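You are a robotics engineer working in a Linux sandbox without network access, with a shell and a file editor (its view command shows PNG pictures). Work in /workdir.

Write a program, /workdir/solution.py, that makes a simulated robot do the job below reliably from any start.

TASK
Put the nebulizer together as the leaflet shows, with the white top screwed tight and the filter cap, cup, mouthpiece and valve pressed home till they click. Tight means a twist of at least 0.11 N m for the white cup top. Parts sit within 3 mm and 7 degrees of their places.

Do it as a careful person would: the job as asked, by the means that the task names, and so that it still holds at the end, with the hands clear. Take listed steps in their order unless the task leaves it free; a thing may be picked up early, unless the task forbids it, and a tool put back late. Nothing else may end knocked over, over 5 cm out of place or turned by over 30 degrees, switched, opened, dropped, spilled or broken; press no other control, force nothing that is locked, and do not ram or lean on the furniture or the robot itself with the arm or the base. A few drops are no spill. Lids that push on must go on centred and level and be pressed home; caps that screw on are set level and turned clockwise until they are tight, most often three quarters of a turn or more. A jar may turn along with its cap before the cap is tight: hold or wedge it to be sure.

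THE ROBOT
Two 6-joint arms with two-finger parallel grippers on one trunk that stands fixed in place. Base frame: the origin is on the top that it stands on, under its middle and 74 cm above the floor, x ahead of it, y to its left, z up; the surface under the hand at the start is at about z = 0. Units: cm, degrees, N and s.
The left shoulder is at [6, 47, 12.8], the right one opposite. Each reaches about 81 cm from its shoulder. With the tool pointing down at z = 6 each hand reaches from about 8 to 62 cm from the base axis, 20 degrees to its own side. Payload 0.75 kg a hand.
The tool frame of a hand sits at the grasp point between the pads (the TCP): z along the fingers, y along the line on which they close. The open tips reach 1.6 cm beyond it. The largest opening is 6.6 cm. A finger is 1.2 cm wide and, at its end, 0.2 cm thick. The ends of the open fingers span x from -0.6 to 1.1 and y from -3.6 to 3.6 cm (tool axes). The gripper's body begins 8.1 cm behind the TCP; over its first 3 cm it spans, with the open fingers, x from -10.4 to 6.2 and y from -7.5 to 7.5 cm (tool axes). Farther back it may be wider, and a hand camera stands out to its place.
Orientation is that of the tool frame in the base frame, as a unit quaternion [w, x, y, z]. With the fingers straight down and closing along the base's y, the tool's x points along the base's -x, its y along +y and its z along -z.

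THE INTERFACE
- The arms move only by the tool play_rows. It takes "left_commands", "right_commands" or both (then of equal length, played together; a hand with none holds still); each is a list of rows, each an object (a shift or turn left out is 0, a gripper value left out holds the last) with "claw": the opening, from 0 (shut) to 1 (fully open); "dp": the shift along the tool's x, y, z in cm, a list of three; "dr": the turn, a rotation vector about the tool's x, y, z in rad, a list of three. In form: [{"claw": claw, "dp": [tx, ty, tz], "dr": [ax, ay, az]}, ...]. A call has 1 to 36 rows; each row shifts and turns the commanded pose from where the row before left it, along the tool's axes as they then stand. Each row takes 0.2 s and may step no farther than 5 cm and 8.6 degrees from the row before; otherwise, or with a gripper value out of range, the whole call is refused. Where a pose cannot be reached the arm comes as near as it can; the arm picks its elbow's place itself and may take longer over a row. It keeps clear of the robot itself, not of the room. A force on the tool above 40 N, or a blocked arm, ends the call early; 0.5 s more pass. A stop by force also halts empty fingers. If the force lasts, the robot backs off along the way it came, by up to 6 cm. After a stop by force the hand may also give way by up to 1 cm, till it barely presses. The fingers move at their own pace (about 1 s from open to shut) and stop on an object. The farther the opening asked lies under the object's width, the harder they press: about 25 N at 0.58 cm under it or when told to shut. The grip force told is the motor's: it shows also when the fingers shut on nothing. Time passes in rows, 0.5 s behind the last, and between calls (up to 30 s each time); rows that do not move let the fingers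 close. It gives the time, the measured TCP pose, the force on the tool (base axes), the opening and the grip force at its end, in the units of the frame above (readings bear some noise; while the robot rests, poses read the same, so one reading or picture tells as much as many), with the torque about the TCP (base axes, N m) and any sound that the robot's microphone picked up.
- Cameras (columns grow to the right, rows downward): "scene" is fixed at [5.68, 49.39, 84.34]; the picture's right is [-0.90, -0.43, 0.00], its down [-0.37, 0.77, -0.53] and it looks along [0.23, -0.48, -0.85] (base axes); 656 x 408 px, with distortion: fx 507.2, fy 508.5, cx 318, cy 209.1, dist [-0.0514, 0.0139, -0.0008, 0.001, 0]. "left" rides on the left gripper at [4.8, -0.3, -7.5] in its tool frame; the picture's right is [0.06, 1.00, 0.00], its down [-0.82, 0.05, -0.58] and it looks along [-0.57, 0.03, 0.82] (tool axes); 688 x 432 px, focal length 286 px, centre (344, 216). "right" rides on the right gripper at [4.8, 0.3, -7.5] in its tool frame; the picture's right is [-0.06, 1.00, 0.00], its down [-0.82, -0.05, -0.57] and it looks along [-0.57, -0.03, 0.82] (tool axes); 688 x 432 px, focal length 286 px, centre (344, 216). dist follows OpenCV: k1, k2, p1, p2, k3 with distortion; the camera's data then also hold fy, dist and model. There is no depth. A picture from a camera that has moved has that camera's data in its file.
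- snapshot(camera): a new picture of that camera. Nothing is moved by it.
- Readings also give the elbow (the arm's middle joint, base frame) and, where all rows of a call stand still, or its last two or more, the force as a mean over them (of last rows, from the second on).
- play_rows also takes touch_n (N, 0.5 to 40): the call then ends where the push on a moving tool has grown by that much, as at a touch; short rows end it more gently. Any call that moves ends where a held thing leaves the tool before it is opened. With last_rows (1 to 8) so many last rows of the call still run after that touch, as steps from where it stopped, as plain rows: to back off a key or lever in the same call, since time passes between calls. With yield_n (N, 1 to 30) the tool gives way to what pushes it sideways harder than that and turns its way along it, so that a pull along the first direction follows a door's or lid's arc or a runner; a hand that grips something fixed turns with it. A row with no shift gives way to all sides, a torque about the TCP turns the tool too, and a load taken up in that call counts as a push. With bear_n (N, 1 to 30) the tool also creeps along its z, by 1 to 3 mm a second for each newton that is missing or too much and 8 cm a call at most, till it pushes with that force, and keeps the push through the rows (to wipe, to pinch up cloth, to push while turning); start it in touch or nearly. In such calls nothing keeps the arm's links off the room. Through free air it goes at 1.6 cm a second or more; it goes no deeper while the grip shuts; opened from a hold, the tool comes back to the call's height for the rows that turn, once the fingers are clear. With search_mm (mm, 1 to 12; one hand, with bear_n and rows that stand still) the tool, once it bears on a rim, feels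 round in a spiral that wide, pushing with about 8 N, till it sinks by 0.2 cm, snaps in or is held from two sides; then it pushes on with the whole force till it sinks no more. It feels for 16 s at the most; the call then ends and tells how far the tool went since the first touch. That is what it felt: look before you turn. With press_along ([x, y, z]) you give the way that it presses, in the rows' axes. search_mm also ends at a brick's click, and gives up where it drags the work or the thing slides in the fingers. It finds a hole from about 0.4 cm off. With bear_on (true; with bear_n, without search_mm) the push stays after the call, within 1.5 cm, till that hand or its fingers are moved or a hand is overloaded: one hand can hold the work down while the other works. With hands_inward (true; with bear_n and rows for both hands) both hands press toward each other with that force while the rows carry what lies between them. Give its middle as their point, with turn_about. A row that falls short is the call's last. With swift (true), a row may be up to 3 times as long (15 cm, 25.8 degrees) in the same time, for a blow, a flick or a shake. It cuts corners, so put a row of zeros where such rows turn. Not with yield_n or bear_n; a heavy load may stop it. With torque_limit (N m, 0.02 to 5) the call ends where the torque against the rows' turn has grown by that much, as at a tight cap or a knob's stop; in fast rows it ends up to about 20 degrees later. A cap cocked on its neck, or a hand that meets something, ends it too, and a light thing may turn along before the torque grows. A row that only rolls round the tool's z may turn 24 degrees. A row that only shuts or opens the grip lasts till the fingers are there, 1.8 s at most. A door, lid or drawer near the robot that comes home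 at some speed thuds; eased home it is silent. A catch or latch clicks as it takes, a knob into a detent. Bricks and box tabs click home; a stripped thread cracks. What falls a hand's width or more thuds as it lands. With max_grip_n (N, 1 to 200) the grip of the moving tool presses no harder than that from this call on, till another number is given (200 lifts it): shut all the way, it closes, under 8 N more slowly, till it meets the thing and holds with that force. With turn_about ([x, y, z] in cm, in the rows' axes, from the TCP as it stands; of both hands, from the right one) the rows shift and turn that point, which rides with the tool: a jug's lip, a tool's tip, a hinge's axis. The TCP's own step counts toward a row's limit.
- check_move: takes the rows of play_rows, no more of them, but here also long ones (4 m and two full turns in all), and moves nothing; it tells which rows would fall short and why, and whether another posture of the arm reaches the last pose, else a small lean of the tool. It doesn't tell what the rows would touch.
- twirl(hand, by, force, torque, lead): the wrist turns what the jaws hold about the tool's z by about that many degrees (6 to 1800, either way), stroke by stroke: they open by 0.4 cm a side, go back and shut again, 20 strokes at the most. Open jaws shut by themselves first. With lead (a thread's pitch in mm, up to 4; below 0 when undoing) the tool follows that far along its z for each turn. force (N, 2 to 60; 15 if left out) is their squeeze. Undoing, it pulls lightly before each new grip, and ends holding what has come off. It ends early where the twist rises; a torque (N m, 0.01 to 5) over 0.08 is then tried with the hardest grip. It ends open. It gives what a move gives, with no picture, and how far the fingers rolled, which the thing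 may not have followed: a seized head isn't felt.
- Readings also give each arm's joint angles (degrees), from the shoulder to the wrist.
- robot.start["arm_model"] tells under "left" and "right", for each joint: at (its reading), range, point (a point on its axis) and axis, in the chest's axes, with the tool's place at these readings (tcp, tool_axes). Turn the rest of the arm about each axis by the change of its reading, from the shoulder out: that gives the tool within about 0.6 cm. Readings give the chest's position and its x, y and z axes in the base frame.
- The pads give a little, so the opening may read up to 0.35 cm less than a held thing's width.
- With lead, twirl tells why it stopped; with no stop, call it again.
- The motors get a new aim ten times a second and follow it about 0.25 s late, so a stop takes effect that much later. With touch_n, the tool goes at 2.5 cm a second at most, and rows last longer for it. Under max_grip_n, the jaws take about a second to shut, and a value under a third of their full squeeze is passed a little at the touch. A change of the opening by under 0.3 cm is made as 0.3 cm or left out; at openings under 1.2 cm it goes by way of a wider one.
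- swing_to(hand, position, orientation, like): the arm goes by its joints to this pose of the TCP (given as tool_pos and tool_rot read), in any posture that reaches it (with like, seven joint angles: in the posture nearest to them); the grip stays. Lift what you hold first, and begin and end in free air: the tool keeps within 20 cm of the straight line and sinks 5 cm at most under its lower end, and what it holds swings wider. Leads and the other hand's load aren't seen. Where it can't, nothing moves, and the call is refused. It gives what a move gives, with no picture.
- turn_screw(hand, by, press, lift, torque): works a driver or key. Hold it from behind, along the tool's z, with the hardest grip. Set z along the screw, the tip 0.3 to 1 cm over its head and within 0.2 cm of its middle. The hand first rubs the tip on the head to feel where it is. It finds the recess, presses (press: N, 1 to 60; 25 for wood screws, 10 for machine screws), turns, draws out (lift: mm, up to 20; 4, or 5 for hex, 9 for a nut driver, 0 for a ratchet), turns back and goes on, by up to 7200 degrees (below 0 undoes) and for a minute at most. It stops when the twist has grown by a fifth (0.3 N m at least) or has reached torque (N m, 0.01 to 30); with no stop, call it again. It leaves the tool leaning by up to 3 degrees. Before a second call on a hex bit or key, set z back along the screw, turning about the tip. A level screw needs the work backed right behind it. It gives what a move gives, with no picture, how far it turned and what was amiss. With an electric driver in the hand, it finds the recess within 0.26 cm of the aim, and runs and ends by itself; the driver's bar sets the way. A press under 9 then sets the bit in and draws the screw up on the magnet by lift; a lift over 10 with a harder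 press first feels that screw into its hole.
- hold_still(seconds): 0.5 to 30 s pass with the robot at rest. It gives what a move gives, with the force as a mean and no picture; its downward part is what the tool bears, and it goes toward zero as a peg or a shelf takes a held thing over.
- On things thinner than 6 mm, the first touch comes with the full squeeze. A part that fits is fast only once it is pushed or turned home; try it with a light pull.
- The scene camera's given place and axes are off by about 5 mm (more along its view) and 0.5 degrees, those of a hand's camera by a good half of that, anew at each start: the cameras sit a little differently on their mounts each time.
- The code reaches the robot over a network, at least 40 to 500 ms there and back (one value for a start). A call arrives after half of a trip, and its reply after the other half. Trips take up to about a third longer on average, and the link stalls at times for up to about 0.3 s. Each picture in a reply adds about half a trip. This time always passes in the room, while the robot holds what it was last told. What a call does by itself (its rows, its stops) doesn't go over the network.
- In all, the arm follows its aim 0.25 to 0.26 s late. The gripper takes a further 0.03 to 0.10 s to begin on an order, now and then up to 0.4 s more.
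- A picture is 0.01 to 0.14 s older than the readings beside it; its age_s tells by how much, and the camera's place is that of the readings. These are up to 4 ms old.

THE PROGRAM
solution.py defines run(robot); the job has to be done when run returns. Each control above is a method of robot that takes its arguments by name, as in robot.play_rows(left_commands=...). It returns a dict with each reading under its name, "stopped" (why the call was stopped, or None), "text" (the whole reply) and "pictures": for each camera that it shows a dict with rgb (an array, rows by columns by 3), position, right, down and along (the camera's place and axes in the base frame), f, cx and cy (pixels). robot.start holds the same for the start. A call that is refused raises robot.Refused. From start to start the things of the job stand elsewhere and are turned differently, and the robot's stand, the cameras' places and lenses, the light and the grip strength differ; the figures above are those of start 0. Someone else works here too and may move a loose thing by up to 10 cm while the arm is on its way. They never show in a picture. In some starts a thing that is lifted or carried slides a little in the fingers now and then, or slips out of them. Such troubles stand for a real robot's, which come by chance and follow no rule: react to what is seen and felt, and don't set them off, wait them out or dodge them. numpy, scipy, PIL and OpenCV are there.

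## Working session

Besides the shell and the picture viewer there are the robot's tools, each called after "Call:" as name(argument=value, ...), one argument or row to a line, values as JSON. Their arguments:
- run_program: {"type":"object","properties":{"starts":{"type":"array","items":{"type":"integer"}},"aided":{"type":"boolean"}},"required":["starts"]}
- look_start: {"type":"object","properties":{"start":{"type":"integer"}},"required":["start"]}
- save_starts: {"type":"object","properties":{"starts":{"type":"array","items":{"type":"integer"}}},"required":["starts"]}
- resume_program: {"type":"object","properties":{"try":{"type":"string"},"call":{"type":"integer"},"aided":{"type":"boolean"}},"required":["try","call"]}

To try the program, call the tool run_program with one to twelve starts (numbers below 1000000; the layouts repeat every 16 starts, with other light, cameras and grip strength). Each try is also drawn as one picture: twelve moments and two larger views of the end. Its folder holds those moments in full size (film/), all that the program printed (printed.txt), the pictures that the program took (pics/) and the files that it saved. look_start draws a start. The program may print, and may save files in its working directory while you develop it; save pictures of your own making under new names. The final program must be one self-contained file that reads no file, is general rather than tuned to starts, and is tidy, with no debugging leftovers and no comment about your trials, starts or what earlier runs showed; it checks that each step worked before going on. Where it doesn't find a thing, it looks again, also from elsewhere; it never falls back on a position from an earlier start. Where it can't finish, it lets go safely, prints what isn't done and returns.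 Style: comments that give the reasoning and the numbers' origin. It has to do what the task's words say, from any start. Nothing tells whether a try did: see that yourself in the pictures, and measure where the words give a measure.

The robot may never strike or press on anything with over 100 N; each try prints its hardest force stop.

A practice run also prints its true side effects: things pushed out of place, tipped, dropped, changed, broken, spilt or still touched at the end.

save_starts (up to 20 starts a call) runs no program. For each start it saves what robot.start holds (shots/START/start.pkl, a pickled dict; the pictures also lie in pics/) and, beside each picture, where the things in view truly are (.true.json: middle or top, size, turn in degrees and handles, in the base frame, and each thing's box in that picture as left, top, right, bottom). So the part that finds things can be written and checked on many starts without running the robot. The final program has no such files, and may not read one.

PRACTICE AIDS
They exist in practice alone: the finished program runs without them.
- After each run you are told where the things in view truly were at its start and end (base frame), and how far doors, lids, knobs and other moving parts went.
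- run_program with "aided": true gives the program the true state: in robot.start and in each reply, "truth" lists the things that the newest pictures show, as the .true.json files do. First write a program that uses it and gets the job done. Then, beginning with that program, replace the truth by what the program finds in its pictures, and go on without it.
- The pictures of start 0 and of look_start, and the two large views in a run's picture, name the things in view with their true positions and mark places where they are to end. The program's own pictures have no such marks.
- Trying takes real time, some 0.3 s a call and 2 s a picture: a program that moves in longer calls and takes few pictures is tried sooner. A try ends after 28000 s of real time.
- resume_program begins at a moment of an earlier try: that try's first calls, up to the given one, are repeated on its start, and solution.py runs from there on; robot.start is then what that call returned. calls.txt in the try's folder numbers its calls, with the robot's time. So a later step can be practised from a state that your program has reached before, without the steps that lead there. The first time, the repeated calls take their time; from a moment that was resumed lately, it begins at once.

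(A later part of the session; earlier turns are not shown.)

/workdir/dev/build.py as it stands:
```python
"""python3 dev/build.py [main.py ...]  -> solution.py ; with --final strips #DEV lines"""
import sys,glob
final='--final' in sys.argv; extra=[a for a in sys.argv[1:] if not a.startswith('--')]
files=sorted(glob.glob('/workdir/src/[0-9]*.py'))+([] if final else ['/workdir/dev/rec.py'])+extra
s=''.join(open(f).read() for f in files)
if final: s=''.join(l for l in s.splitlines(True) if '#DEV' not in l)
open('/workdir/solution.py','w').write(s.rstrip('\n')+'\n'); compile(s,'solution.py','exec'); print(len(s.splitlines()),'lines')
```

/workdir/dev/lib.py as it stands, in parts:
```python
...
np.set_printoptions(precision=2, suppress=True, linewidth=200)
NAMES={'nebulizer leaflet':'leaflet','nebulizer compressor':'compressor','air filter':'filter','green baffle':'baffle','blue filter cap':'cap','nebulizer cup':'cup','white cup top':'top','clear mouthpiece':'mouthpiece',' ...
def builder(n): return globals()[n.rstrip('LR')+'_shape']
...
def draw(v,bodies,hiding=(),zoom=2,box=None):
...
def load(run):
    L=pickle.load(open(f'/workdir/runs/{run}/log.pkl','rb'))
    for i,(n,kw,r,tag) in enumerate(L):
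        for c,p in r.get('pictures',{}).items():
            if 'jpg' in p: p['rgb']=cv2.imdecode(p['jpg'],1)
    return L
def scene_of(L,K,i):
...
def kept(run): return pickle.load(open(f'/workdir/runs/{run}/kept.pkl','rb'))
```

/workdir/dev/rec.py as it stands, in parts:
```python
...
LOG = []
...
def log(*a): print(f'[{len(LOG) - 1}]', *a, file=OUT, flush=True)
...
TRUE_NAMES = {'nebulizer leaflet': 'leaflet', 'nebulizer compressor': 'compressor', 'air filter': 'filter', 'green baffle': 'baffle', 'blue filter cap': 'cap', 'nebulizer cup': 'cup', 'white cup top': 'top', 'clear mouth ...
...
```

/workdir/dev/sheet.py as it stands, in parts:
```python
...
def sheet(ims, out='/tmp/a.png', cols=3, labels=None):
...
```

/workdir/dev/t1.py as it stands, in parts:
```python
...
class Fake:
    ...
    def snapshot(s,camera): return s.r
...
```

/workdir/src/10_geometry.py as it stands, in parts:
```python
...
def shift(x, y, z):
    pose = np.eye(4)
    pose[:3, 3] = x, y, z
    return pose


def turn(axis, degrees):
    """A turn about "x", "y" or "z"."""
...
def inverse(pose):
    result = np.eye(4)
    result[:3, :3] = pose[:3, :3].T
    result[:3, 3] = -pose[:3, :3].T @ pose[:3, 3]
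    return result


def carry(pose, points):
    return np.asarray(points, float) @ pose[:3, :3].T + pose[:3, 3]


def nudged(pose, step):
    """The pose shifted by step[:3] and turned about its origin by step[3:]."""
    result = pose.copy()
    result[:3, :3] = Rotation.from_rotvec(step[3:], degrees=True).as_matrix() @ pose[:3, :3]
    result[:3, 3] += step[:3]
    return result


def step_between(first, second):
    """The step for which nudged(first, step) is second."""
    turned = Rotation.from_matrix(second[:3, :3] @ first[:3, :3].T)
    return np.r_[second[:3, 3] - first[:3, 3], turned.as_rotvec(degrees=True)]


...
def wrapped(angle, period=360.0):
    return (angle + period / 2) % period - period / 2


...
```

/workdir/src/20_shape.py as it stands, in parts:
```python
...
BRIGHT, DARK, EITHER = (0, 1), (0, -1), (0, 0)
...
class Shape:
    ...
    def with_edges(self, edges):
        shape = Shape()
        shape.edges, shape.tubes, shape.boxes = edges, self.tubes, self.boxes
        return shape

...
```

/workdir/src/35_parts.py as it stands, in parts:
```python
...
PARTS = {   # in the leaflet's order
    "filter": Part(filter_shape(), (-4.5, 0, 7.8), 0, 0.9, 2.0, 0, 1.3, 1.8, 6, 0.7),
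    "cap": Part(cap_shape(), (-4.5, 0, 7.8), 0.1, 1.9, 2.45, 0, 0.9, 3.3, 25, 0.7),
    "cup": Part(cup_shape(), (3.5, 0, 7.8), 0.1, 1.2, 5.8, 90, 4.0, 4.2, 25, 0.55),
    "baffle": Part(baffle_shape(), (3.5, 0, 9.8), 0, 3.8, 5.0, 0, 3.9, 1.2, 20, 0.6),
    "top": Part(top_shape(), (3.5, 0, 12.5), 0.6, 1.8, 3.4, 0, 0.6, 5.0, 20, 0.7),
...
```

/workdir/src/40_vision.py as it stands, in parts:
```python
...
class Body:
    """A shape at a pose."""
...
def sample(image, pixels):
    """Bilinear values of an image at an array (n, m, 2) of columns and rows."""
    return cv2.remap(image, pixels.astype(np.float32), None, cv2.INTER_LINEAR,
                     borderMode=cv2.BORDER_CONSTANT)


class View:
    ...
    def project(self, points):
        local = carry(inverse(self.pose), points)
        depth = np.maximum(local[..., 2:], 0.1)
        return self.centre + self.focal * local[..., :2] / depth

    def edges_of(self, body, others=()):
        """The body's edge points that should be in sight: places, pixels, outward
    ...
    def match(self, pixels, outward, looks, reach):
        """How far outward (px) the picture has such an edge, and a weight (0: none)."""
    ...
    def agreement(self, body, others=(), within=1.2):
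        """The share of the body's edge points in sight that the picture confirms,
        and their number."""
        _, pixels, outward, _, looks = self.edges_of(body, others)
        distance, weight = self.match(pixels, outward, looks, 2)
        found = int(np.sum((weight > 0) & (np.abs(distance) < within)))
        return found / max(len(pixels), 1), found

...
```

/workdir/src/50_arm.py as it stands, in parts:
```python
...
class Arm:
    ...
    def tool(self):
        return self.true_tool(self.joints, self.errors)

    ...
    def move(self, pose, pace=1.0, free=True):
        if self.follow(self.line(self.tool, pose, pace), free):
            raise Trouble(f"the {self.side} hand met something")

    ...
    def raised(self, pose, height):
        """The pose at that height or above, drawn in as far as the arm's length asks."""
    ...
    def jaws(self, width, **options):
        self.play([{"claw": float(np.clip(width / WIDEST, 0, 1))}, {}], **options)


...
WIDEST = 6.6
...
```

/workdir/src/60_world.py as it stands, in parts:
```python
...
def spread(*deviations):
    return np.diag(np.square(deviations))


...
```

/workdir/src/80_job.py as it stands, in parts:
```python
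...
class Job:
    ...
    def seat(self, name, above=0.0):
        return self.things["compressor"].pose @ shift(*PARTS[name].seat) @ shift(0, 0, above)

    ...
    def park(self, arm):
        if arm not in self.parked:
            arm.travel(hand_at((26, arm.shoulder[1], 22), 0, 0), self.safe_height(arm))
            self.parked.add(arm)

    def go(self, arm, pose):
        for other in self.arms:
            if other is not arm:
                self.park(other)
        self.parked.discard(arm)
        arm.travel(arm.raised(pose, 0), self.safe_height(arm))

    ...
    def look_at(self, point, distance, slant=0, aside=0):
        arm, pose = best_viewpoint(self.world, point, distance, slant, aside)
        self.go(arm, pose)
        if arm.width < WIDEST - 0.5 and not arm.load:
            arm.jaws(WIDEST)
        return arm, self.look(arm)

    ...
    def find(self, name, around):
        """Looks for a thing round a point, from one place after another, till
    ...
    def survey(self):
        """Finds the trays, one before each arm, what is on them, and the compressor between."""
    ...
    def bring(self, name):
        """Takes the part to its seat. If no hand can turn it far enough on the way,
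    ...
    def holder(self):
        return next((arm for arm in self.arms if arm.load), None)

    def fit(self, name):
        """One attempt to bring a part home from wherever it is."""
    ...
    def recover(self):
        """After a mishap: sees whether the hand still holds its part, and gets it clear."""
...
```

```bash
cd /workdir/dev && cat > s1.py <<'E'
from lib import *
import pickle
runs=[r for r in sorted(os.listdir('/workdir/runs')) if r[:3] in('010','011')]
angles=np.arange(0,360,3)
for run in runs:
    L=load(run); K=kept(run); st=int(run.split('start')[1])
    ty=[t['yaw'] for e in L[:25] for t in e[2].get('truth') or [] if 'mouth' in t['name']][0]
    out=[]
    ids=[i for i in K if 'mouthpiece' in K[i]['things'] and K[i]['things']['mouthpiece'][2,3]<2]
    first=ids[0]
    pre=[i for i in K if i<first][-2:]
    for i in pre: K[i]['things']['mouthpiece']=K[first]['things']['mouthpiece']
    for i in pre+ids:
        v,B=scene_of(L,K,i); m=B['mouthpiece']; others=[b for b in B.values() if b is not m]
        if len(v.edges_of(m,others)[0])<120: continue
        d=np.linalg.norm(v.pose[:3,3]-m.pose[:3,3])
        if d>32: continue
        res=[]
        for look in (EITHER,BRIGHT):
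            det=m.shape.with_edges([(m.shape.edges[-1][0],look)])
            s=np.array([v.agreement(Body(det,shift(*m.pose[:3,3])@turn('z',a)),others)[0] for a in angles])
            s=(np.roll(s,1)+2*s+np.roll(s,-1))/4
            near=np.abs(wrapped(angles-ty))<=20
            res.append('%.2f/%.2f'%(s[near].max(),s[~near].max()))
        out.append(f'{i}({d:.0f}) '+' '.join(res))
    print(run,len(out)); print('   '+' | '.join(out[:3]+out[-4:]))
E
python3 s1.py
```

```text
010_start0 18
   5(27) 0.44/0.45 0.44/0.35 | 7(24) 0.48/0.38 0.35/0.22 | 226(17) 0.59/0.22 0.45/0.15 | 421(22) 0.65/0.40 0.65/0.19 | 424(16) 0.31/0.19 0.31/0.17 | 429(22) 0.67/0.35 0.66/0.22 | 432(16) 0.36/0.19 0.36/0.18
010_start1 8
   5(27) 0.72/0.42 0.72/0.28 | 7(24) 0.69/0.44 0.43/0.23 | 210(17) 0.63/0.30 0.43/0.25 | 373(14) 0.63/0.32 0.61/0.26 | 375(13) 0.61/0.26 0.60/0.22 | 377(12) 0.45/0.94 0.39/0.94 | 379(11) 0.41/0.36 0.37/0.33
010_start11 2
   5(28) 0.53/0.43 0.44/0.34 | 7(25) 0.53/0.46 0.34/0.24 | 5(28) 0.53/0.43 0.44/0.34 | 7(25) 0.53/0.46 0.34/0.24
010_start6 8
   5(28) 0.57/0.38 0.39/0.38 | 7(25) 0.54/0.38 0.39/0.30 | 26(22) 0.68/0.36 0.67/0.20 | 382(18) 0.65/0.37 0.64/0.17 | 384(16) 0.63/0.35 0.62/0.14 | 386(14) 0.67/0.30 0.65/0.13 | 388(13) 0.69/0.32 0.64/0.14
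011_start0 15
   5(27) 0.56/0.40 0.55/0.29 | 7(24) 0.51/0.45 0.30/0.23 | 208(17) 0.35/0.22 0.25/0.14 | 457(21) 0.16/0.56 0.11/0.34 | 461(22) 0.00/0.49 0.00/0.30 | 466(19) 0.00/0.40 0.00/0.22 | 473(25) 0.50/0.46 0.23/0.25
011_start1 8
   5(27) 0.69/0.37 0.69/0.26 | 7(24) 0.72/0.39 0.47/0.25 | 211(17) 0.53/0.33 0.38/0.24 | 374(14) 0.48/0.33 0.48/0.29 | 376(13) 0.50/0.32 0.48/0.21 | 378(12) 0.42/1.00 0.38/1.00 | 380(11) 0.41/0.40 0.38/0.31
011_start11 8
   5(28) 0.53/0.41 0.51/0.33 | 7(25) 0.63/0.51 0.41/0.28 | 176(22) 0.47/0.42 0.56/0.42 | 370(17) 0.40/0.20 0.30/0.13 | 372(15) 0.52/0.19 0.27/0.13 | 374(13) 0.45/0.21 0.20/0.17 | 376(13) 0.45/0.33 0.19/0.26
011_start2 6
   5(29) 0.30/0.40 0.30/0.27 | 7(26) 0.50/0.88 0.50/0.81 | 451(17) 0.62/0.23 0.38/0.12 | 451(17) 0.62/0.23 0.38/0.12 | 453(16) 0.67/0.18 0.40/0.12 | 455(14) 0.60/0.33 0.38/0.24 | 457(13) 0.51/0.27 0.34/0.23
011_start7 26
   5(28) 0.62/0.49 0.58/0.42 | 7(25) 0.54/0.50 0.37/0.28 | 366(17) 0.32/0.36 0.32/0.20 | 432(18) 0.26/0.30 0.11/0.26 | 437(22) 0.28/0.37 0.11/0.33 | 439(22) 0.30/0.42 0.17/0.26 | 442(18) 0.24/0.32 0.12/0.28
```

```bash
cd /workdir/dev && cat > s2.py <<'E'
from lib import *
ims=[]
for run,i in (('011_start2',7),('011_start7',366),('011_start11',372),('010_start6',384)):
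    L=load(run); K=kept(run)
    ty=[t['yaw'] for e in L[:25] for t in e[2].get('truth') or [] if 'mouth' in t['name']][0]
    first=[j for j in K if 'mouthpiece' in K[j]['things'] and j>=i][0]
    K[i]['things']['mouthpiece']=shift(*K[first]['things']['mouthpiece'][:3,3])@turn('z',ty)
    v,B=scene_of(L,K,i); m=B['mouthpiece']; d=np.linalg.norm(v.pose[:3,3]-m.pose[:3,3]); h=int(1400/d)
    c=v.project(carry(m.pose,(0,-1.3,2.5))); c=np.clip(c,h,(688-h,432-h)); box=tuple(np.round((c[0]-h,c[1]-h,c[0]+h,c[1]+h)))
    for b in ([],[m]): ims.append(cv2.resize(draw(v,b,zoom=150/h,box=box),(300,300)))
sheet(ims,cols=4)
E
python3 s2.py
```

```text
(no output)
```

View /tmp/a.png

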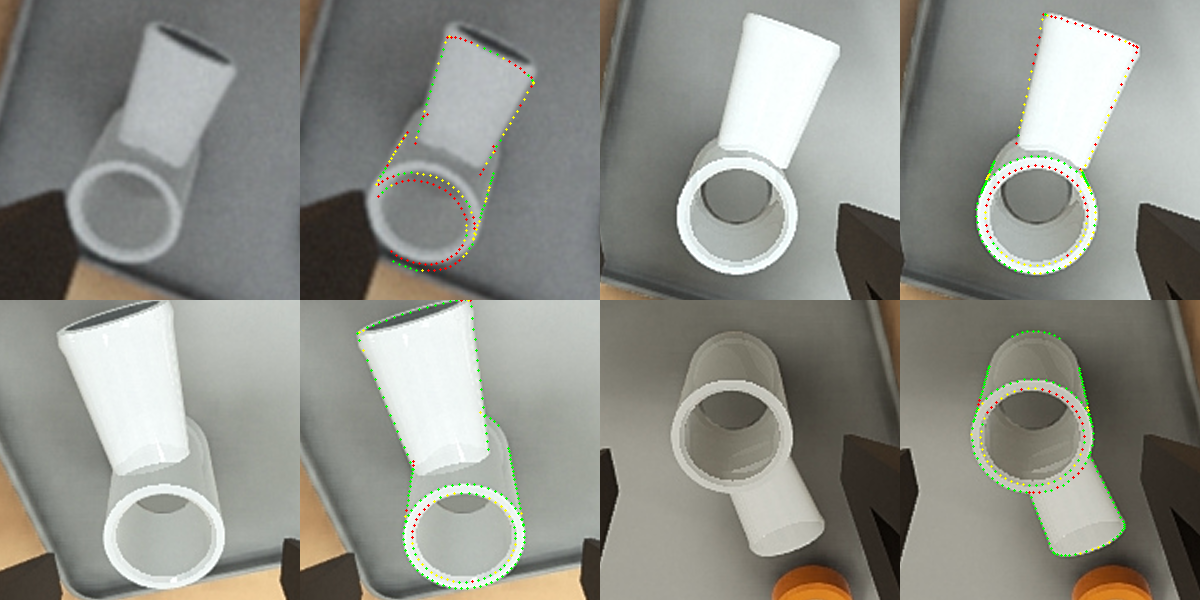

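```bash
cd /workdir && cat > dev/e4.py <<'E'

def true_now(name):
    t = None
    for e in LOG:
        for x in e[2].get('truth') or []:
            if TRUE_NAMES.get(x['name']) == name: t = x
    return t
def main(robot):
    job = Job(robot); job.study_cup = lambda: None
    job.survey()
    rng = np.random.default_rng(int(abs(robot.start['right_tool_pos'][0]) * 1000))
    for name in PARTS:
        try:
            job.missed.clear(); job.sought = set(PARTS)
            try: job.bring(name)
            except Trouble as t:
                log('TROUBLE', t); job.recover(); job.find(name, job.things[name].pose[:3, 3]); job.bring(name)
            arm = job.holder(); part = PARTS[name]
            target = job.seat(name, part.entry + 2.5) @ turn('z', arm.load.yaw) @ inverse(arm.load.pose)
            f = rng.uniform(-0.25, 1.1)
            pose = nudged(arm.tool, step_between(arm.tool, target) * np.clip(f, 0, 1))
            high = max(13, part.seat[2] + part.entry + 2.5) + part.pinch + 1.5
            pose[2, 3] = high if f > 0 else high + f * 4 * (high - arm.tool[2, 3])
            if f > 0: job.go(arm, pose)
            else: arm.move(arm.raised(pose, 0))
            at = (arm.tool @ arm.load.pose)[:3, 3]
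            arm.jaws(min(part.width + 0.5, WIDEST)); arm.load = None
            log('DROP', name, round(f, 2), at)
            robot.hold_still(seconds=3); robot.snapshot(camera='scene')
            job.look_at(at * (1, 1, 0), 30); log('WIDE', name)
            t = true_now(name); log('LIES', name, t)
            c = np.array(t['centre'])
            for d, aside in ((24, -30), (22, 30), (16, 0)):
                job.look_at(c, d, aside=aside); log('NEAR', name, true_now(name)['centre'])
        except Trouble as t:
            log('TROUBLE', t); job.recover()
            arm = job.holder()
            if arm: arm.jaws(WIDEST); arm.load = None
            job.things.pop(name, None)
    for arm in job.arms: job.park(arm)
    robot.snapshot(camera='scene')
E
python3 dev/build.py dev/e4.py
```

```text
1625 lines
```

Call:
run_program(
  starts=[9,10,12,14,15,3,4,8],
  aided=true,
)

```text
start 9: the program ran to its end; ended at 427 s after 215 calls; force stops 0; side effects: none; picture: runs/012_start9/film.png
truly, at the start (base frame, cm): nebulizer compressor middle [38.3, 9.2, 4.6], turned -80.0 degrees; air filter middle [30.1, 34.9, 1.4], turned -80.0 degrees; green baffle middle [29.6, -11.2, 2.9], turned -76.0 degrees; blue filter cap middle [31.3, 28.0, 1.6], turned -80.0 degrees; nebulizer cup middle [37.6, 32.7, 3.3], turned -80.0 degrees; white cup top middle [37.0, -9.6, 2.1], turned -76.0 degrees; clear mouthpiece middle [38.0, -17.3, 2.7], turned -76.0 degrees; orange valve middle [30.8, -18.6, 1.3], turned -76.0 degrees; gray peg tray middle [34.5, -14.1, 1.0], turned -76.0 degrees; small gray tray middle [34.1, 32.1, 0.6], turned -80.0 degrees; nebulizer leaflet middle [61.1, 17.7, 13.3], turned -95.0 degrees
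truly, at the end (base frame, cm):

start 10: the program ran to its end; ended at 370 s after 196 calls; force stops 0; side effects: nb valve on the floor; picture: runs/012_start10/film.png
truly, at the start (base frame, cm): nebulizer compressor middle [32.4, 4.8, 4.6], turned -8.0 degrees; air filter middle [27.1, 28.8, 1.4], turned -87.0 degrees; green baffle middle [27.5, -15.2, 2.9], turned -110.0 degrees; blue filter cap middle [27.5, 21.8, 1.6], turned -87.0 degrees; nebulizer cup middle [34.3, 25.6, 3.3], turned -87.0 degrees; white cup top middle [34.5, -18.0, 2.1], turned -110.0 degrees; clear mouthpiece middle [31.0, -25.0, 2.7], turned -110.0 degrees; orange valve middle [24.3, -22.1, 1.3], turned -110.0 degrees; gray peg tray middle [29.9, -20.3, 1.0], turned -110.0 degrees; small gray tray middle [30.8, 25.4, 0.6], turned -87.0 degrees; nebulizer leaflet middle [55.3, -5.2, 13.3], turned -93.0 degrees
truly, at the end (base frame, cm): nebulizer compressor middle [32.4, 4.8, 4.6], turned -8.0 degrees; air filter middle [24.8, 27.7, 1.3], turned 62.0 degrees; green baffle middle [29.2, -7.4, 0.9], turned -64.0 degrees; blue filter cap middle [31.9, 13.8, 1.6], turned -73.0 degrees; nebulizer cup middle [34.3, 25.0, 3.3], turned -82.0 degrees; white cup top middle [34.7, -4.7, 1.7], turned -63.0 degrees; clear mouthpiece middle [29.6, -20.4, 1.8], turned 172.0 degrees; blue pajama top middle [28.7, 56.9, 3.0], its own corners (two of the hem, then the upper outer ends) [[31.2, 57.9, 1.2], [28.9, 58.7, 0.1], [22.5, 65.5, 0.1], [31.7, 47.0, 1.6]], the middle of its top edge [23.6, 54.9, 0.2], 22% lying open; small gray tray middle [30.8, 25.4, 0.6], turned -87.0 degrees; gray peg tray middle [29.9, -20.4, 1.0], turned -110.0 degrees

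start 12: the program ran to its end; ended at 381 s after 186 calls; force stops 0; side effects: none; picture: runs/012_start12/film.png
truly, at the start (base frame, cm): nebulizer compressor middle [35.0, -1.2, 4.6], turned 30.0 degrees; air filter middle [30.0, 27.8, 1.4], turned -114.0 degrees; green baffle middle [28.8, -18.9, 2.9], turned -89.0 degrees; blue filter cap middle [27.2, 21.4, 1.6], turned -114.0 degrees; nebulizer cup middle [35.0, 21.8, 3.3], turned -114.0 degrees; white cup top middle [36.3, -19.1, 2.1], turned -89.0 degrees; clear mouthpiece middle [35.5, -26.8, 2.7], turned -89.0 degrees; orange valve middle [28.2, -26.4, 1.3], turned -89.0 degrees; gray peg tray middle [32.9, -22.8, 1.0], turned -89.0 degrees; small gray tray middle [31.8, 23.2, 0.6], turned -114.0 degrees; nebulizer leaflet middle [60.2, 5.1, 13.3], turned -89.0 degrees
truly, at the end (base frame, cm): nebulizer compressor middle [35.0, -1.2, 4.6], turned 30.0 degrees; air filter middle [30.7, 10.2, 1.0], turned -106.0 degrees; green baffle middle [37.2, -15.1, 1.6], turned -31.0 degrees; blue filter cap middle [35.8, 21.0, 2.1], turned -9.0 degrees; nebulizer cup middle [39.8, 25.9, 2.7], turned -14.0 degrees; white cup top middle [36.1, -19.3, 2.1], turned -86.0 degrees; clear mouthpiece middle [35.6, -26.8, 2.7], turned -89.0 degrees; orange valve middle [34.7, -11.1, 0.9], turned -52.0 degrees; blue pajama top middle [33.7, 51.9, 3.0], its own corners (two of the hem, then the upper outer ends) [[36.2, 52.9, 1.2], [33.9, 53.7, 0.1], [27.5, 60.5, 0.1], [36.7, 42.0, 1.6]], the middle of its top edge [28.7, 49.9, 0.2], 22% lying open; gray peg tray middle [32.9, -22.8, 1.0], turned -89.0 degrees; small gray tray middle [31.8, 23.2, 0.6], turned -114.0 degrees

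start 14: the program ran to its end; ended at 373 s after 196 calls; force stops 2, the hardest at 40 N; side effects: none; picture: runs/012_start14/film.png
truly, at the start (base frame, cm): nebulizer compressor middle [38.9, 7.0, 4.6], turned 148.0 degrees; air filter middle [27.6, 33.0, 1.4], turned -95.0 degrees; green baffle middle [28.3, -14.1, 2.9], turned -85.0 degrees; blue filter cap middle [27.0, 26.0, 1.6], turned -95.0 degrees; nebulizer cup middle [34.3, 28.9, 3.3], turned -95.0 degrees; white cup top middle [35.8, -13.8, 2.1], turned -85.0 degrees; clear mouthpiece middle [35.5, -21.5, 2.7], turned -85.0 degrees; orange valve middle [28.2, -21.6, 1.3], turned -85.0 degrees; gray peg tray middle [32.6, -17.8, 1.0], turned -85.0 degrees; small gray tray middle [30.8, 29.2, 0.6], turned -95.0 degrees; nebulizer leaflet middle [60.9, 12.8, 13.3], turned -89.0 degrees
truly, at the end (base frame, cm): nebulizer compressor middle [38.9, 7.0, 4.6], turned 148.0 degrees; air filter middle [42.9, 8.4, 8.7], turned 43.0 degrees; green baffle middle [32.3, -0.1, 0.9], turned -30.0 degrees; blue filter cap middle [30.1, 13.4, 1.2], turned -92.0 degrees; nebulizer cup middle [31.9, 22.9, 2.7], turned 7.0 degrees; white cup top middle [36.0, 8.8, 10.8], turned -19.0 degrees; clear mouthpiece middle [32.1, -15.2, 1.8], turned -101.0 degrees; orange valve middle [29.6, -19.4, 1.3], turned -88.0 degrees; blue pajama top middle [33.7, 61.9, 3.0], its own corners (two of the hem, then the upper outer ends) [[36.2, 62.9, 1.2], [33.9, 63.7, 0.1], [27.5, 70.5, 0.1], [36.7, 52.0, 1.6]], the middle of its top edge [28.6, 59.9, 0.2], 22% lying open; small gray tray middle [30.8, 29.2, 0.6], turned -95.0 degrees; gray peg tray middle [34.1, -15.7, 1.0], turned -88.0 degrees

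start 15: the program ran to its end; ended at 386 s after 195 calls; force stops 0; side effects: none; picture: runs/012_start15/film.png
truly, at the start (base frame, cm): nebulizer compressor middle [40.0, -6.3, 4.6], turned -104.0 degrees; air filter middle [29.2, 21.2, 1.4], turned -78.0 degrees; green baffle middle [32.7, -27.6, 2.9], turned -111.0 degrees; blue filter cap middle [30.5, 14.3, 1.6], turned -78.0 degrees; nebulizer cup middle [36.7, 19.1, 3.3], turned -78.0 degrees; white cup top middle [39.6, -30.7, 2.1], turned -111.0 degrees; clear mouthpiece middle [35.9, -37.5, 2.7], turned -111.0 degrees; orange valve middle [29.3, -34.4, 1.3], turned -111.0 degrees; blue pajama top middle [33.7, 46.9, 3.0], its own corners (two of the hem, then the upper outer ends) [[36.2, 47.9, 1.2], [33.9, 48.7, 0.1], [27.5, 55.5, 0.1], [36.7, 37.0, 1.6]], the middle of its top edge [28.6, 44.9, 0.2], 22% lying open; gray peg tray middle [35.0, -32.8, 1.0], turned -111.0 degrees; small gray tray middle [33.3, 18.4, 0.6], turned -78.0 degrees; nebulizer leaflet middle [61.2, -8.2, 13.3], turned -86.0 degrees
truly, at the end (base frame, cm): nebulizer compressor middle [40.0, -6.3, 4.6], turned -104.0 degrees; air filter middle [37.9, 4.1, 1.0], turned -120.0 degrees; green baffle middle [33.4, -25.7, 2.9], turned -99.0 degrees; blue filter cap middle [48.7, 3.0, 1.2], turned -83.0 degrees; nebulizer cup middle [41.8, -23.6, 2.2], turned 166.0 degrees; white cup top middle [39.9, -28.8, 2.1], turned -114.0 degrees; clear mouthpiece middle [21.0, -45.4, 1.4], turned 118.0 degrees; orange valve middle [30.9, -30.0, 1.3], turned -115.0 degrees; blue pajama top middle [33.7, 46.9, 3.0], its own corners (two of the hem, then the upper outer ends) [[36.2, 47.9, 1.2], [33.9,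 48.7, 0.1], [27.5, 55.5, 0.1], [36.7, 37.0, 1.6]], the middle of its top edge [28.6, 44.9, 0.2], 22% lying open; gray peg tray middle [34.9, -32.9, 1.0], turned -112.0 degrees; small gray tray middle [33.3, 18.4, 0.6], turned -78.0 degrees

start 3: the program ran to its end; ended at 373 s after 196 calls; force stops 0; side effects: none; picture: runs/012_start3/film.png
truly, at the start (base frame, cm): nebulizer compressor middle [34.4, 2.5, 4.6], turned -73.0 degrees; air filter middle [31.0, 30.8, 1.4], turned -107.0 degrees; green baffle middle [28.8, -14.0, 2.9], turned -90.0 degrees; blue filter cap middle [28.9, 24.1, 1.6], turned -107.0 degrees; nebulizer cup middle [36.6, 25.4, 3.3], turned -107.0 degrees; white cup top middle [36.3, -14.3, 2.1], turned -90.0 degrees; clear mouthpiece middle [35.4, -22.0, 2.7], turned -90.0 degrees; orange valve middle [28.2, -21.5, 1.3], turned -90.0 degrees; gray peg tray middle [32.9, -18.0, 1.0], turned -90.0 degrees; small gray tray middle [33.3, 26.4, 0.6], turned -107.0 degrees; nebulizer leaflet middle [58.4, 9.2, 13.3], turned -94.0 degrees
truly, at the end (base frame, cm): nebulizer compressor middle [34.4, 2.5, 4.6], turned -73.0 degrees; air filter middle [32.7, 9.4, 8.8], turned -121.0 degrees; green baffle middle [29.1, -13.3, 1.3], turned -130.0 degrees; blue filter cap middle [31.4, 24.3, 1.6], turned -109.0 degrees; nebulizer cup middle [37.6, 7.1, 10.7], turned -52.0 degrees; white cup top middle [36.8, -12.5, 2.1], turned -88.0 degrees; clear mouthpiece middle [32.5, -15.7, 1.8], turned -146.0 degrees; orange valve middle [25.5, -18.3, 1.7], turned 67.0 degrees; blue pajama top middle [33.7, 56.9, 3.0], its own corners (two of the hem, then the upper outer ends) [[36.2, 57.9, 1.2], [33.9, 58.7, 0.1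], [27.5, 65.5, 0.1], [36.7, 47.0, 1.6]], the middle of its top edge [28.6, 54.9, 0.2], 22% lying open; small gray tray middle [33.3, 26.4, 0.6], turned -107.0 degrees; gray peg tray middle [32.7, -18.1, 1.0], turned -90.0 degrees

start 4: the program ran to its end; ended at 391 s after 200 calls; force stops 0; side effects: none; picture: runs/012_start4/film.png
truly, at the start (base frame, cm): nebulizer compressor middle [22.8, 1.3, 4.6], turned 152.0 degrees; air filter middle [25.9, 31.0, 1.4], turned -124.0 degrees; green baffle middle [23.4, -19.2, 2.9], turned -77.0 degrees; blue filter cap middle [21.9, 25.3, 1.6], turned -124.0 degrees; nebulizer cup middle [29.7, 24.2, 3.3], turned -124.0 degrees; white cup top middle [30.8, -17.8, 2.1], turned -77.0 degrees; clear mouthpiece middle [31.6, -25.5, 2.7], turned -77.0 degrees; orange valve middle [24.4, -26.7, 1.3], turned -77.0 degrees; gray peg tray middle [28.2, -22.2, 1.0], turned -77.0 degrees; nebulizer leaflet middle [53.9, -0.5, 13.3], turned -94.0 degrees; small gray tray middle [26.8, 26.2, 0.6], turned -124.0 degrees
truly, at the end (base frame, cm):

start 8: the program ran to its end; ended at 410 s after 197 calls; force stops 0; side effects: none; picture: runs/012_start8/film.png
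truly, at the start (base frame, cm): nebulizer compressor middle [39.6, 2.4, 4.6], turned -173.0 degrees; air filter middle [28.4, 29.3, 1.4], turned -73.0 degrees; green baffle middle [27.9, -13.7, 2.9], turned -80.0 degrees; blue filter cap middle [30.4, 22.6, 1.6], turned -73.0 degrees; nebulizer cup middle [36.1, 28.0, 3.3], turned -73.0 degrees; white cup top middle [35.3, -12.6, 2.1], turned -80.0 degrees; clear mouthpiece middle [35.8, -20.3, 2.7], turned -80.0 degrees; orange valve middle [28.5, -21.2, 1.3], turned -80.0 degrees; gray peg tray middle [32.5, -16.9, 1.0], turned -80.0 degrees; small gray tray middle [32.8, 26.9, 0.6], turned -73.0 degrees; nebulizer leaflet middle [62.2, 4.3, 13.3], turned -87.0 degrees
truly, at the end (base frame, cm): nebulizer compressor middle [39.6, 2.4, 4.6], turned -173.0 degrees; air filter middle [28.2, 29.7, 1.4], turned -69.0 degrees; green baffle middle [27.5, -14.1, 2.9], turned -81.0 degrees; blue filter cap middle [44.0, 2.9, 9.2], turned -131.0 degrees; nebulizer cup middle [35.8, 15.6, 2.9], turned -74.0 degrees; white cup top middle [35.0, 0.5, 10.3], turned -111.0 degrees; clear mouthpiece middle [54.9, -48.1, 1.4], turned 102.0 degrees; orange valve middle [47.5, -12.3, 0.9], turned -122.0 degrees; blue pajama top middle [33.7, 56.9, 3.0], its own corners (two of the hem, then the upper outer ends) [[36.2, 57.9, 1.2], [33.9, 58.7, 0.1], [27.5, 65.5, 0.1], [36.7, 47.0, 1.6]], the middle of its top edge [28.6, 54.9, 0.2], 22% lying open; small gray tray middle [32.8, 26.9, 0.6], turned -73.0 degrees; gray peg tray middle [32.4, -17.0, 1.0], turned -80.0 degrees
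```

```bash
cd /workdir && cat > dev/d1.py <<'E'
import re,glob,ast,numpy as np
rows=[]
for f in sorted(glob.glob('/workdir/runs/012_*/log.txt')):
    at=None
    for l in open(f):
        m=re.match(r'\[(\d+)\] DROP (\w+) (\S+) \[(.*)\]',l)
        if m: at=np.array(m[4].split(),float)
        m=re.match(r'\[(\d+)\] LIES (\w+) (.*)',l)
        if m:
            t=ast.literal_eval(m[3]); rows.append((m[2],f.split('/')[3][9:],m[1],at[2],np.linalg.norm(at[:2]-t['centre'][:2]),t['centre'],t.get('tilt')))
for n in 'filter cap cup baffle top mouthpiece valve'.split():
    print(n,' | '.join('s%s#%s h%.0f d%.0f z%.1f t%s'%(r[1],r[2],r[3],r[4],r[5][2],r[6]) for r in rows if r[0]==n))
E
python3 dev/d1.py; grep -h "TROUBLE\|stopped\|Error" runs/012*/log.txt | cut -c1-200; grep "LIES" runs/012_start9/log.txt | head -2
```

```text
filter s10#39 h13 d5 z1.3 t90 | s12#39 h13 d0 z1.0 t0 | s14#37 h12 d3 z8.7 t90 | s15#37 h13 d1 z1.0 t0 | s3#37 h13 d0 z8.8 t0 | s4#39 h13 d1 z13.9 t1 | s8#37 h7 d0 z1.4 t0 | s9#53 h4 d2 z1.3 t90
cap s10#64 h13 d4 z1.6 t88 | s12#64 h13 d7 z1.6 t180 | s14#62 h13 d5 z1.2 t180 | s15#62 h13 d16 z1.2 t0 | s3#62 h13 d0 z1.6 t0 | s4#64 h13 d17 z1.6 t0 | s8#62 h13 d0 z9.2 t0 | s9#78 h13 d1 z13.8 t0
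cup s10#89 h13 d0 z3.3 t0 | s12#89 h13 d9 z2.7 t78 | s14#87 h13 d6 z2.7 t69 | s15#87 h13 d17 z2.2 t77 | s3#87 h13 d2 z10.7 t0 | s4#89 h13 d23 z3.3 t0 | s8#87 h12 d0 z2.9 t0 | s9#103 h13 d22 z3.3 t0
baffle s10#115 h16 d5 z0.9 t97 | s12#115 h16 d6 z1.6 t105 | s14#112 h16 d2 z0.9 t97 | s15#112 h16 d1 z2.9 t0 | s3#113 h16 d5 z1.3 t97 | s4#115 h16 d8 z0.9 t97 | s8#113 h13 d0 z2.9 t0 | s9#129 h10 d1 z2.9 t0
top s10#140 h17 d1 z1.7 t0 | s12#140 h11 d0 z2.1 t0 | s14#138 h17 d0 z10.8 t0 | s15#137 h17 d1 z2.1 t0 | s3#138 h17 d0 z2.1 t0 | s4#140 h17 d27 z2.5 t85 | s8#138 h17 d1 z10.3 t24 | s9#155 h17 d11 z2.1 t0
mouthpiece s10#165 h18 d23 z1.8 t90 | s14#165 h18 d10 z1.8 t90 | s15#162 h18 d22 z1.4 t90 | s3#163 h18 d5 z1.8 t90 | s4#167 h18 d16 z2.7 t0 | s8#164 h18 d43 z1.4 t90 | s9#182 h8 d1 z2.7 t0
valve s10#192 h20 d45 z-72.5 t90 | s12#178 h20 d3 z0.9 t0 | s15#187 h21 d1 z1.3 t0 | s3#188 h21 d5 z1.7 t54 | s4#192 h20 d16 z1.3 t0 | s8#189 h20 d17 z0.9 t0 | s9#207 h20 d14 z1.3 t0
[192] TROUBLE no hand can get near enough to look
[149] TROUBLE something has been moved
[157] TROUBLE something has been moved
[179]      # play_rows ['stopped in row 4 (right hand): the force on the tool passed its limit at 40 N (the readings are from after the stop); the commanded pose is now the measured one']
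[179] TROUBLE the right hand met something
[192]      # play_rows ['stopped in row 4 (right hand): the force on the tool passed its limit at 40 N (the readings are from after the stop); the commanded pose is now the measured one']
[192] TROUBLE the right hand met something
[27] TROUBLE something has been moved
[53] LIES filter {'name': 'air filter', 'centre': [33.2, 31.2, 1.3], 'size': [1.8, 1.8, 2.0], 'yaw': -138.0, 'tilt': 90, 'foot_top_z': [0.0, 2.5]}
[78] LIES cap {'name': 'blue filter cap', 'centre': [34.9, 19.5, 13.8], 'size': [3.3, 3.3, 2.4], 'yaw': -112.0, 'tilt': 0, 'foot_top_z': [12.6, 15.1]}
```

```bash
cd /workdir/dev && cat > d2.py <<'E'
from lib import *
ims=[]
for run in ('012_start8','012_start15'):
    L=load(run); ims+= [L[0][2]['pictures']['scene']['rgb'],L[-1][2]['pictures']['scene']['rgb']]
sheet(ims,cols=2)
E
python3 d2.py
```

```text
(no output)
```

View /tmp/a.png

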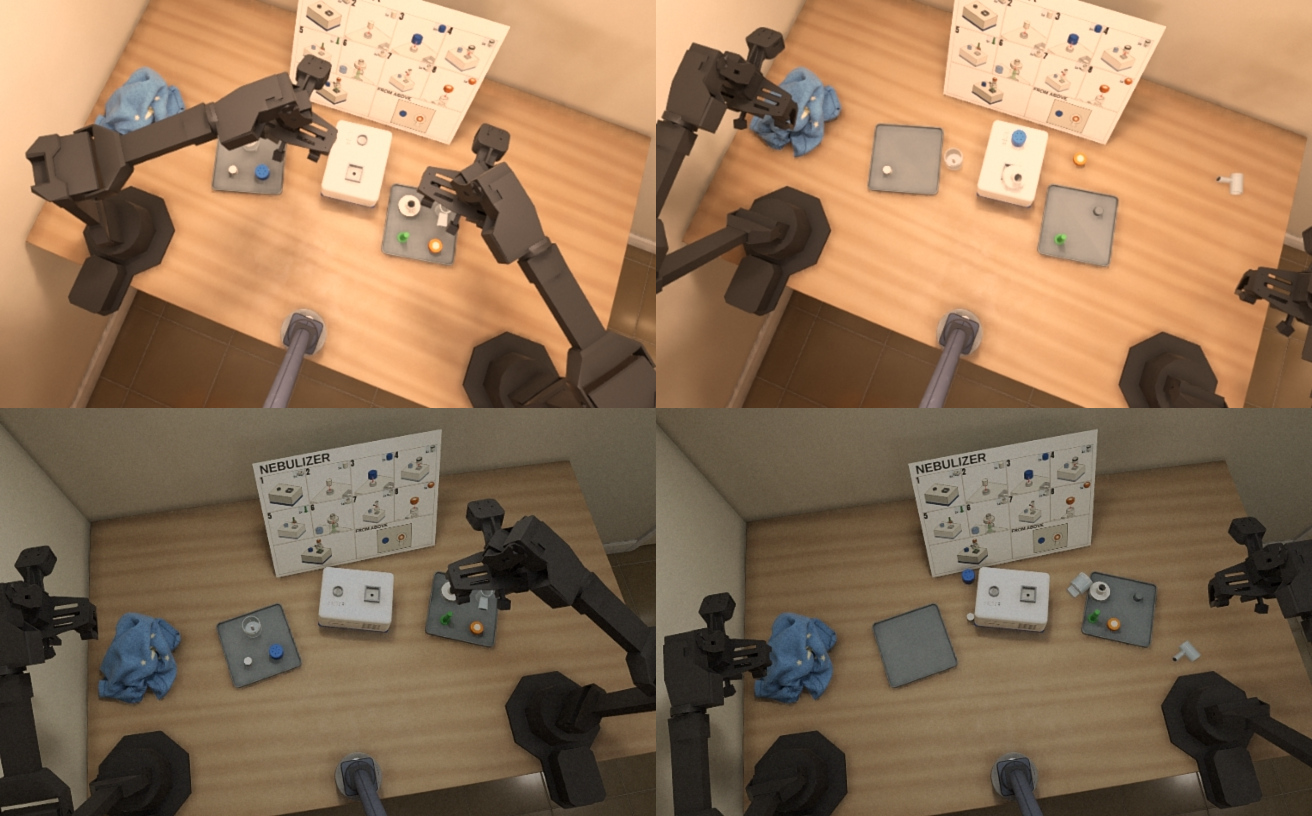

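```bash
cd /workdir/dev && cat > d3.py <<'E'
from lib import *
import re,ast
def cases(pattern='012_*'):
    out=[]
    for f in sorted(glob.glob(f'/workdir/runs/{pattern}/log.txt')):
        run=f.split('/')[3]; L=load(run); K=kept(run); cur=None
        for l in open(f):
            m=re.match(r'\[(\d+)\] (WIDE|NEAR) (\w+)',l)
            if m:
                i=int(m[1])
                if m[2]=='WIDE': cur=dict(run=run,name=m[3],ids=[],L=L,K=K,t=None); out.append(cur)
                cur['ids'].append(i)
                for t in L[i][2].get('truth') or []:
                    if NAMES.get(t['name'])==m[3]: cur['t']=t
    return [c for c in out if c['t'] and len(c['ids'])==4]
if __name__=='__main__':
    ims=[];lab=[]
    for c in sorted(cases(),key=lambda c:c['name']):
        if c['t']['tilt']<10: continue
        v,B=scene_of(c['L'],c['K'],c['ids'][-1]); P=np.array(c['t']['centre']); d=np.linalg.norm(v.pose[:3,3]-P); h=int(1150/d)
        p=np.clip(v.project(P),h,(688-h,432-h)); ims.append(cv2.resize(draw(v,[],zoom=1,box=tuple(np.round((p[0]-h,p[1]-h,p[0]+h,p[1]+h)))),(180,180),interpolation=cv2.INTER_CUBIC)); lab.append(f"{c['run'][9:]} t{c['t']['tilt']}")
    sheet(ims,cols=7,labels=lab)
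E
python3 d3.py
```

```text
(no output)
```

View /tmp/a.png

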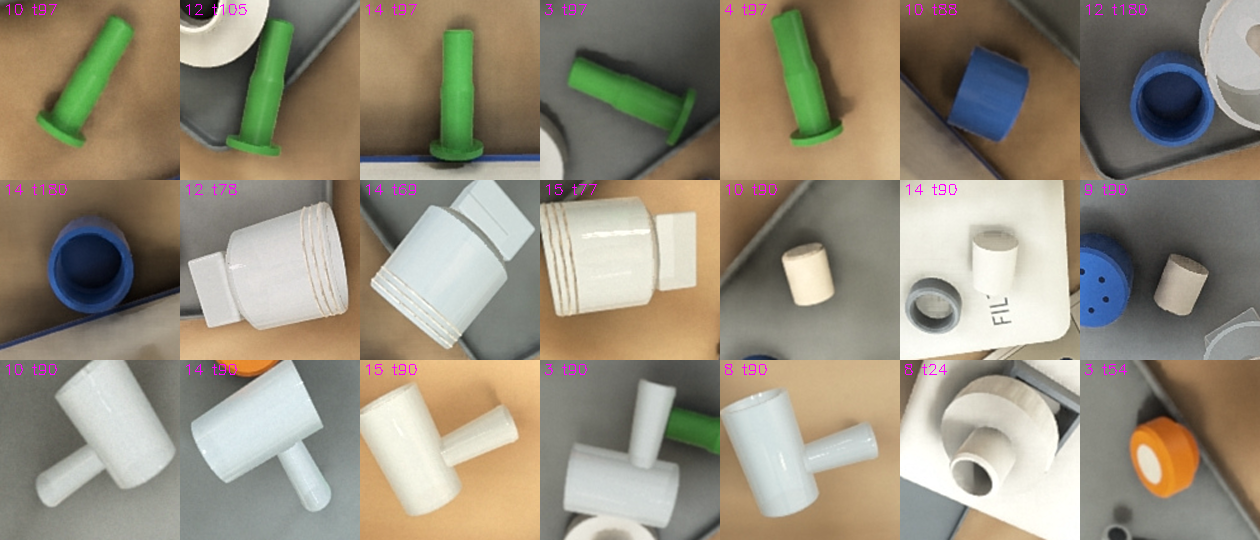

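```bash
cd /workdir/dev && cat > s1.py <<'E'
from lib import *
runs=[r for r in sorted(os.listdir('/workdir/runs')) if r[:3] in('010','011','012')]
angles=np.arange(0,360,2)
def resp(v,body,others,gap,soft):
    _,px,ac,_,_=v.edges_of(body,others)
    if not len(px): return 0
    light=sample(v.channels,px[:,None]+ac[:,None]*[[-gap],[gap]])[...,0]
    return np.sum(np.tanh(light@(0.5,-0.5)/soft))/50
R=[]
for run in runs:
    L=load(run); K=kept(run)
    ty=[t['yaw'] for e in L[:25] for t in e[2].get('truth') or [] if 'mouth' in t['name']][0]
    out=[]
    ids=[]
    for i in K:
        if K[i]['load'] and K[i]['load'][0]=='mouthpiece': break
        if 'mouthpiece' in K[i]['things']: ids.append(i)
    for i in ids:
        v,B=scene_of(L,K,i); m=B['mouthpiece']; others=[b for b in B.values() if b is not m]
        m.shape=m.shape.with_edges(m.shape.edges[:-1])
        if len(v.edges_of(m,others)[0])<120: continue
        d=np.linalg.norm(v.pose[:3,3]-m.pose[:3,3])
        if d>34: continue
        v.fit(m,spread(.15,.15,.02,.1,.1,.1),others)
        if v.agreement(m,others)[0]<0.6: continue
        det=m.shape.with_edges(PARTS['mouthpiece'].shape.edges[-1:])
        n=len(v.edges_of(Body(det,shift(*m.pose[:3,3])@turn('z',ty)),others)[0])
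        if n<25: continue
        row=[d]
        for gap,soft in ((1.7,8),(2.5,8),(1.7,4)):
            s=np.array([resp(v,Body(det,shift(*m.pose[:3,3])@turn('z',a)),others,gap,soft) for a in angles])
            near=np.abs(wrapped(angles-ty))<=25
            row+=[s[near].max(),s[~near].max(),wrapped(angles[s.argmax()]-ty)]
        R.append(row)
R=np.array(R); print(len(R)); o=np.argsort(R[:,1]-R[:,2]); print(R[o][:10]); print(np.median(R,0))
E
python3 s1.py
```

```text
85
[[  26.25    0.47    0.38   -2.      0.6     0.45   -2.      0.51    0.52 -108.  ]
 [  26.33    0.45    0.35    0.      0.49    0.42   -2.      0.46    0.47 -108.  ]
 [  20.07    0.51    0.39   -1.      0.5     0.44   -1.      0.53    0.48   -1.  ]
 [  18.01    0.52    0.39    0.      0.52    0.45    0.      0.53    0.48    0.  ]
 [  17.04    0.44    0.24    2.      0.48    0.31    2.      0.48    0.35    2.  ]
 [  14.12    0.54    0.3     0.      0.55    0.37    0.      0.56    0.39    0.  ]
 [  19.05    0.62    0.37   -1.      0.55    0.43   -1.      0.72    0.46   -1.  ]
 [  17.18    0.58    0.33    0.      0.6     0.39    0.      0.6     0.42    0.  ]
 [  31.1     0.59    0.33   -1.      0.67    0.39   -1.      0.59    0.47   -1.  ]
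 [  17.11    0.5     0.25    2.      0.53    0.33    2.      0.53    0.37    2.  ]]
[16.49  0.83  0.21  0.    0.84  0.24  0.    0.84  0.27  0.  ]
```

```bash
cd /workdir/dev && cat > d2.py <<'E'
from lib import *
ims=[]
for st in range(16):
    S=pickle.load(open(f'/workdir/shots/{st}/start.pkl','rb')); p=S['pictures']['scene']; print(st,np.round(p['position']),np.round(p['along'],2),p['rgb'].shape,round(p['f']),p.get('model'),p.get('dist'),[k for k in p if k not in('position','along','right','down','rgb','f','cx','cy','dist','model')])
for st in (9,4,10,12,14,3):
    L=load(f'012_start{st}'); ims+= [cv2.resize(L[-1][2]['pictures']['scene']['rgb'],(400,250),interpolation=cv2.INTER_AREA)]
sheet(ims,cols=3)
E
python3 d2.py
```

```text
0 [ 6. 49. 84.] [ 0.23 -0.48 -0.85] (408, 656, 3) 507 radial [-0.05  0.01 -0.    0.    0.  ] ['fy', 'age_s']
1 [ 3. 14. 99.] [ 0.25 -0.09 -0.96] (408, 656, 3) 537 radial [-0.05  0.01 -0.    0.    0.  ] ['fy', 'age_s']
2 [  7.  18. 107.] [ 0.27 -0.16 -0.95] (408, 656, 3) 503 radial [-0.05  0.01 -0.    0.    0.  ] ['fy', 'age_s']
3 [-24. -41.  61.] [ 0.63  0.55 -0.55] (408, 656, 3) 530 radial [-0.05  0.01 -0.    0.    0.  ] ['fy', 'age_s']
4 [-26. -60.  40.] [ 0.6   0.74 -0.3 ] (408, 656, 3) 515 radial [-0.05  0.01 -0.    0.    0.  ] ['fy', 'age_s']
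5 [ -7.  25. 128.] [ 0.24 -0.25 -0.94] (408, 656, 3) 537 radial [-0.05  0.01 -0.    0.    0.  ] ['fy', 'age_s']
6 [  6. -21.  96.] [ 0.2   0.12 -0.97] (408, 656, 3) 463 radial [-0.05  0.01 -0.    0.    0.  ] ['fy', 'age_s']
7 [ -7. -29. 131.] [ 0.24  0.21 -0.95] (408, 656, 3) 537 radial [-0.05  0.01 -0.    0.    0.  ] ['fy', 'age_s']
8 [ 9.  0. 96.] [ 0.18  0.07 -0.98] (408, 656, 3) 414 radial [-0.05  0.01 -0.    0.    0.  ] ['fy', 'age_s']
9 [ 3.  2. 99.] [ 0.27  0.11 -0.96] (408, 656, 3) 449 radial [-0.05  0.01 -0.    0.    0.  ] ['fy', 'age_s']
10 [-2. 16. 93.] [ 0.28 -0.22 -0.93] (408, 656, 3) 460 radial [-0.05  0.01 -0.    0.    0.  ] ['fy', 'age_s']
11 [-35. -53.  37.] [ 0.71  0.66 -0.25] (408, 656, 3) 536 radial [-0.05  0.01 -0.    0.    0.  ] ['fy', 'age_s']
12 [11. -1. 98.] [ 0.2  -0.05 -0.98] (408, 656, 3) 523 radial [-0.05  0.01 -0.    0.    0.  ] ['fy', 'age_s']
13 [ -7.  30. 127.] [ 0.28 -0.24 -0.93] (408, 656, 3) 537 radial [-0.05  0.01 -0.    0.    0.  ] ['fy', 'age_s']
14 [ 9.  5. 99.] [ 0.22 -0.03 -0.97] (408, 656, 3) 537 radial [-0.05  0.01 -0.    0.    0.  ] ['fy', 'age_s']
15 [  2.   8. 108.] [ 0.33 -0.05 -0.94] (408, 656, 3) 460 radial [-0.05  0.01 -0.    0.    0.  ] ['fy', 'age_s']
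```

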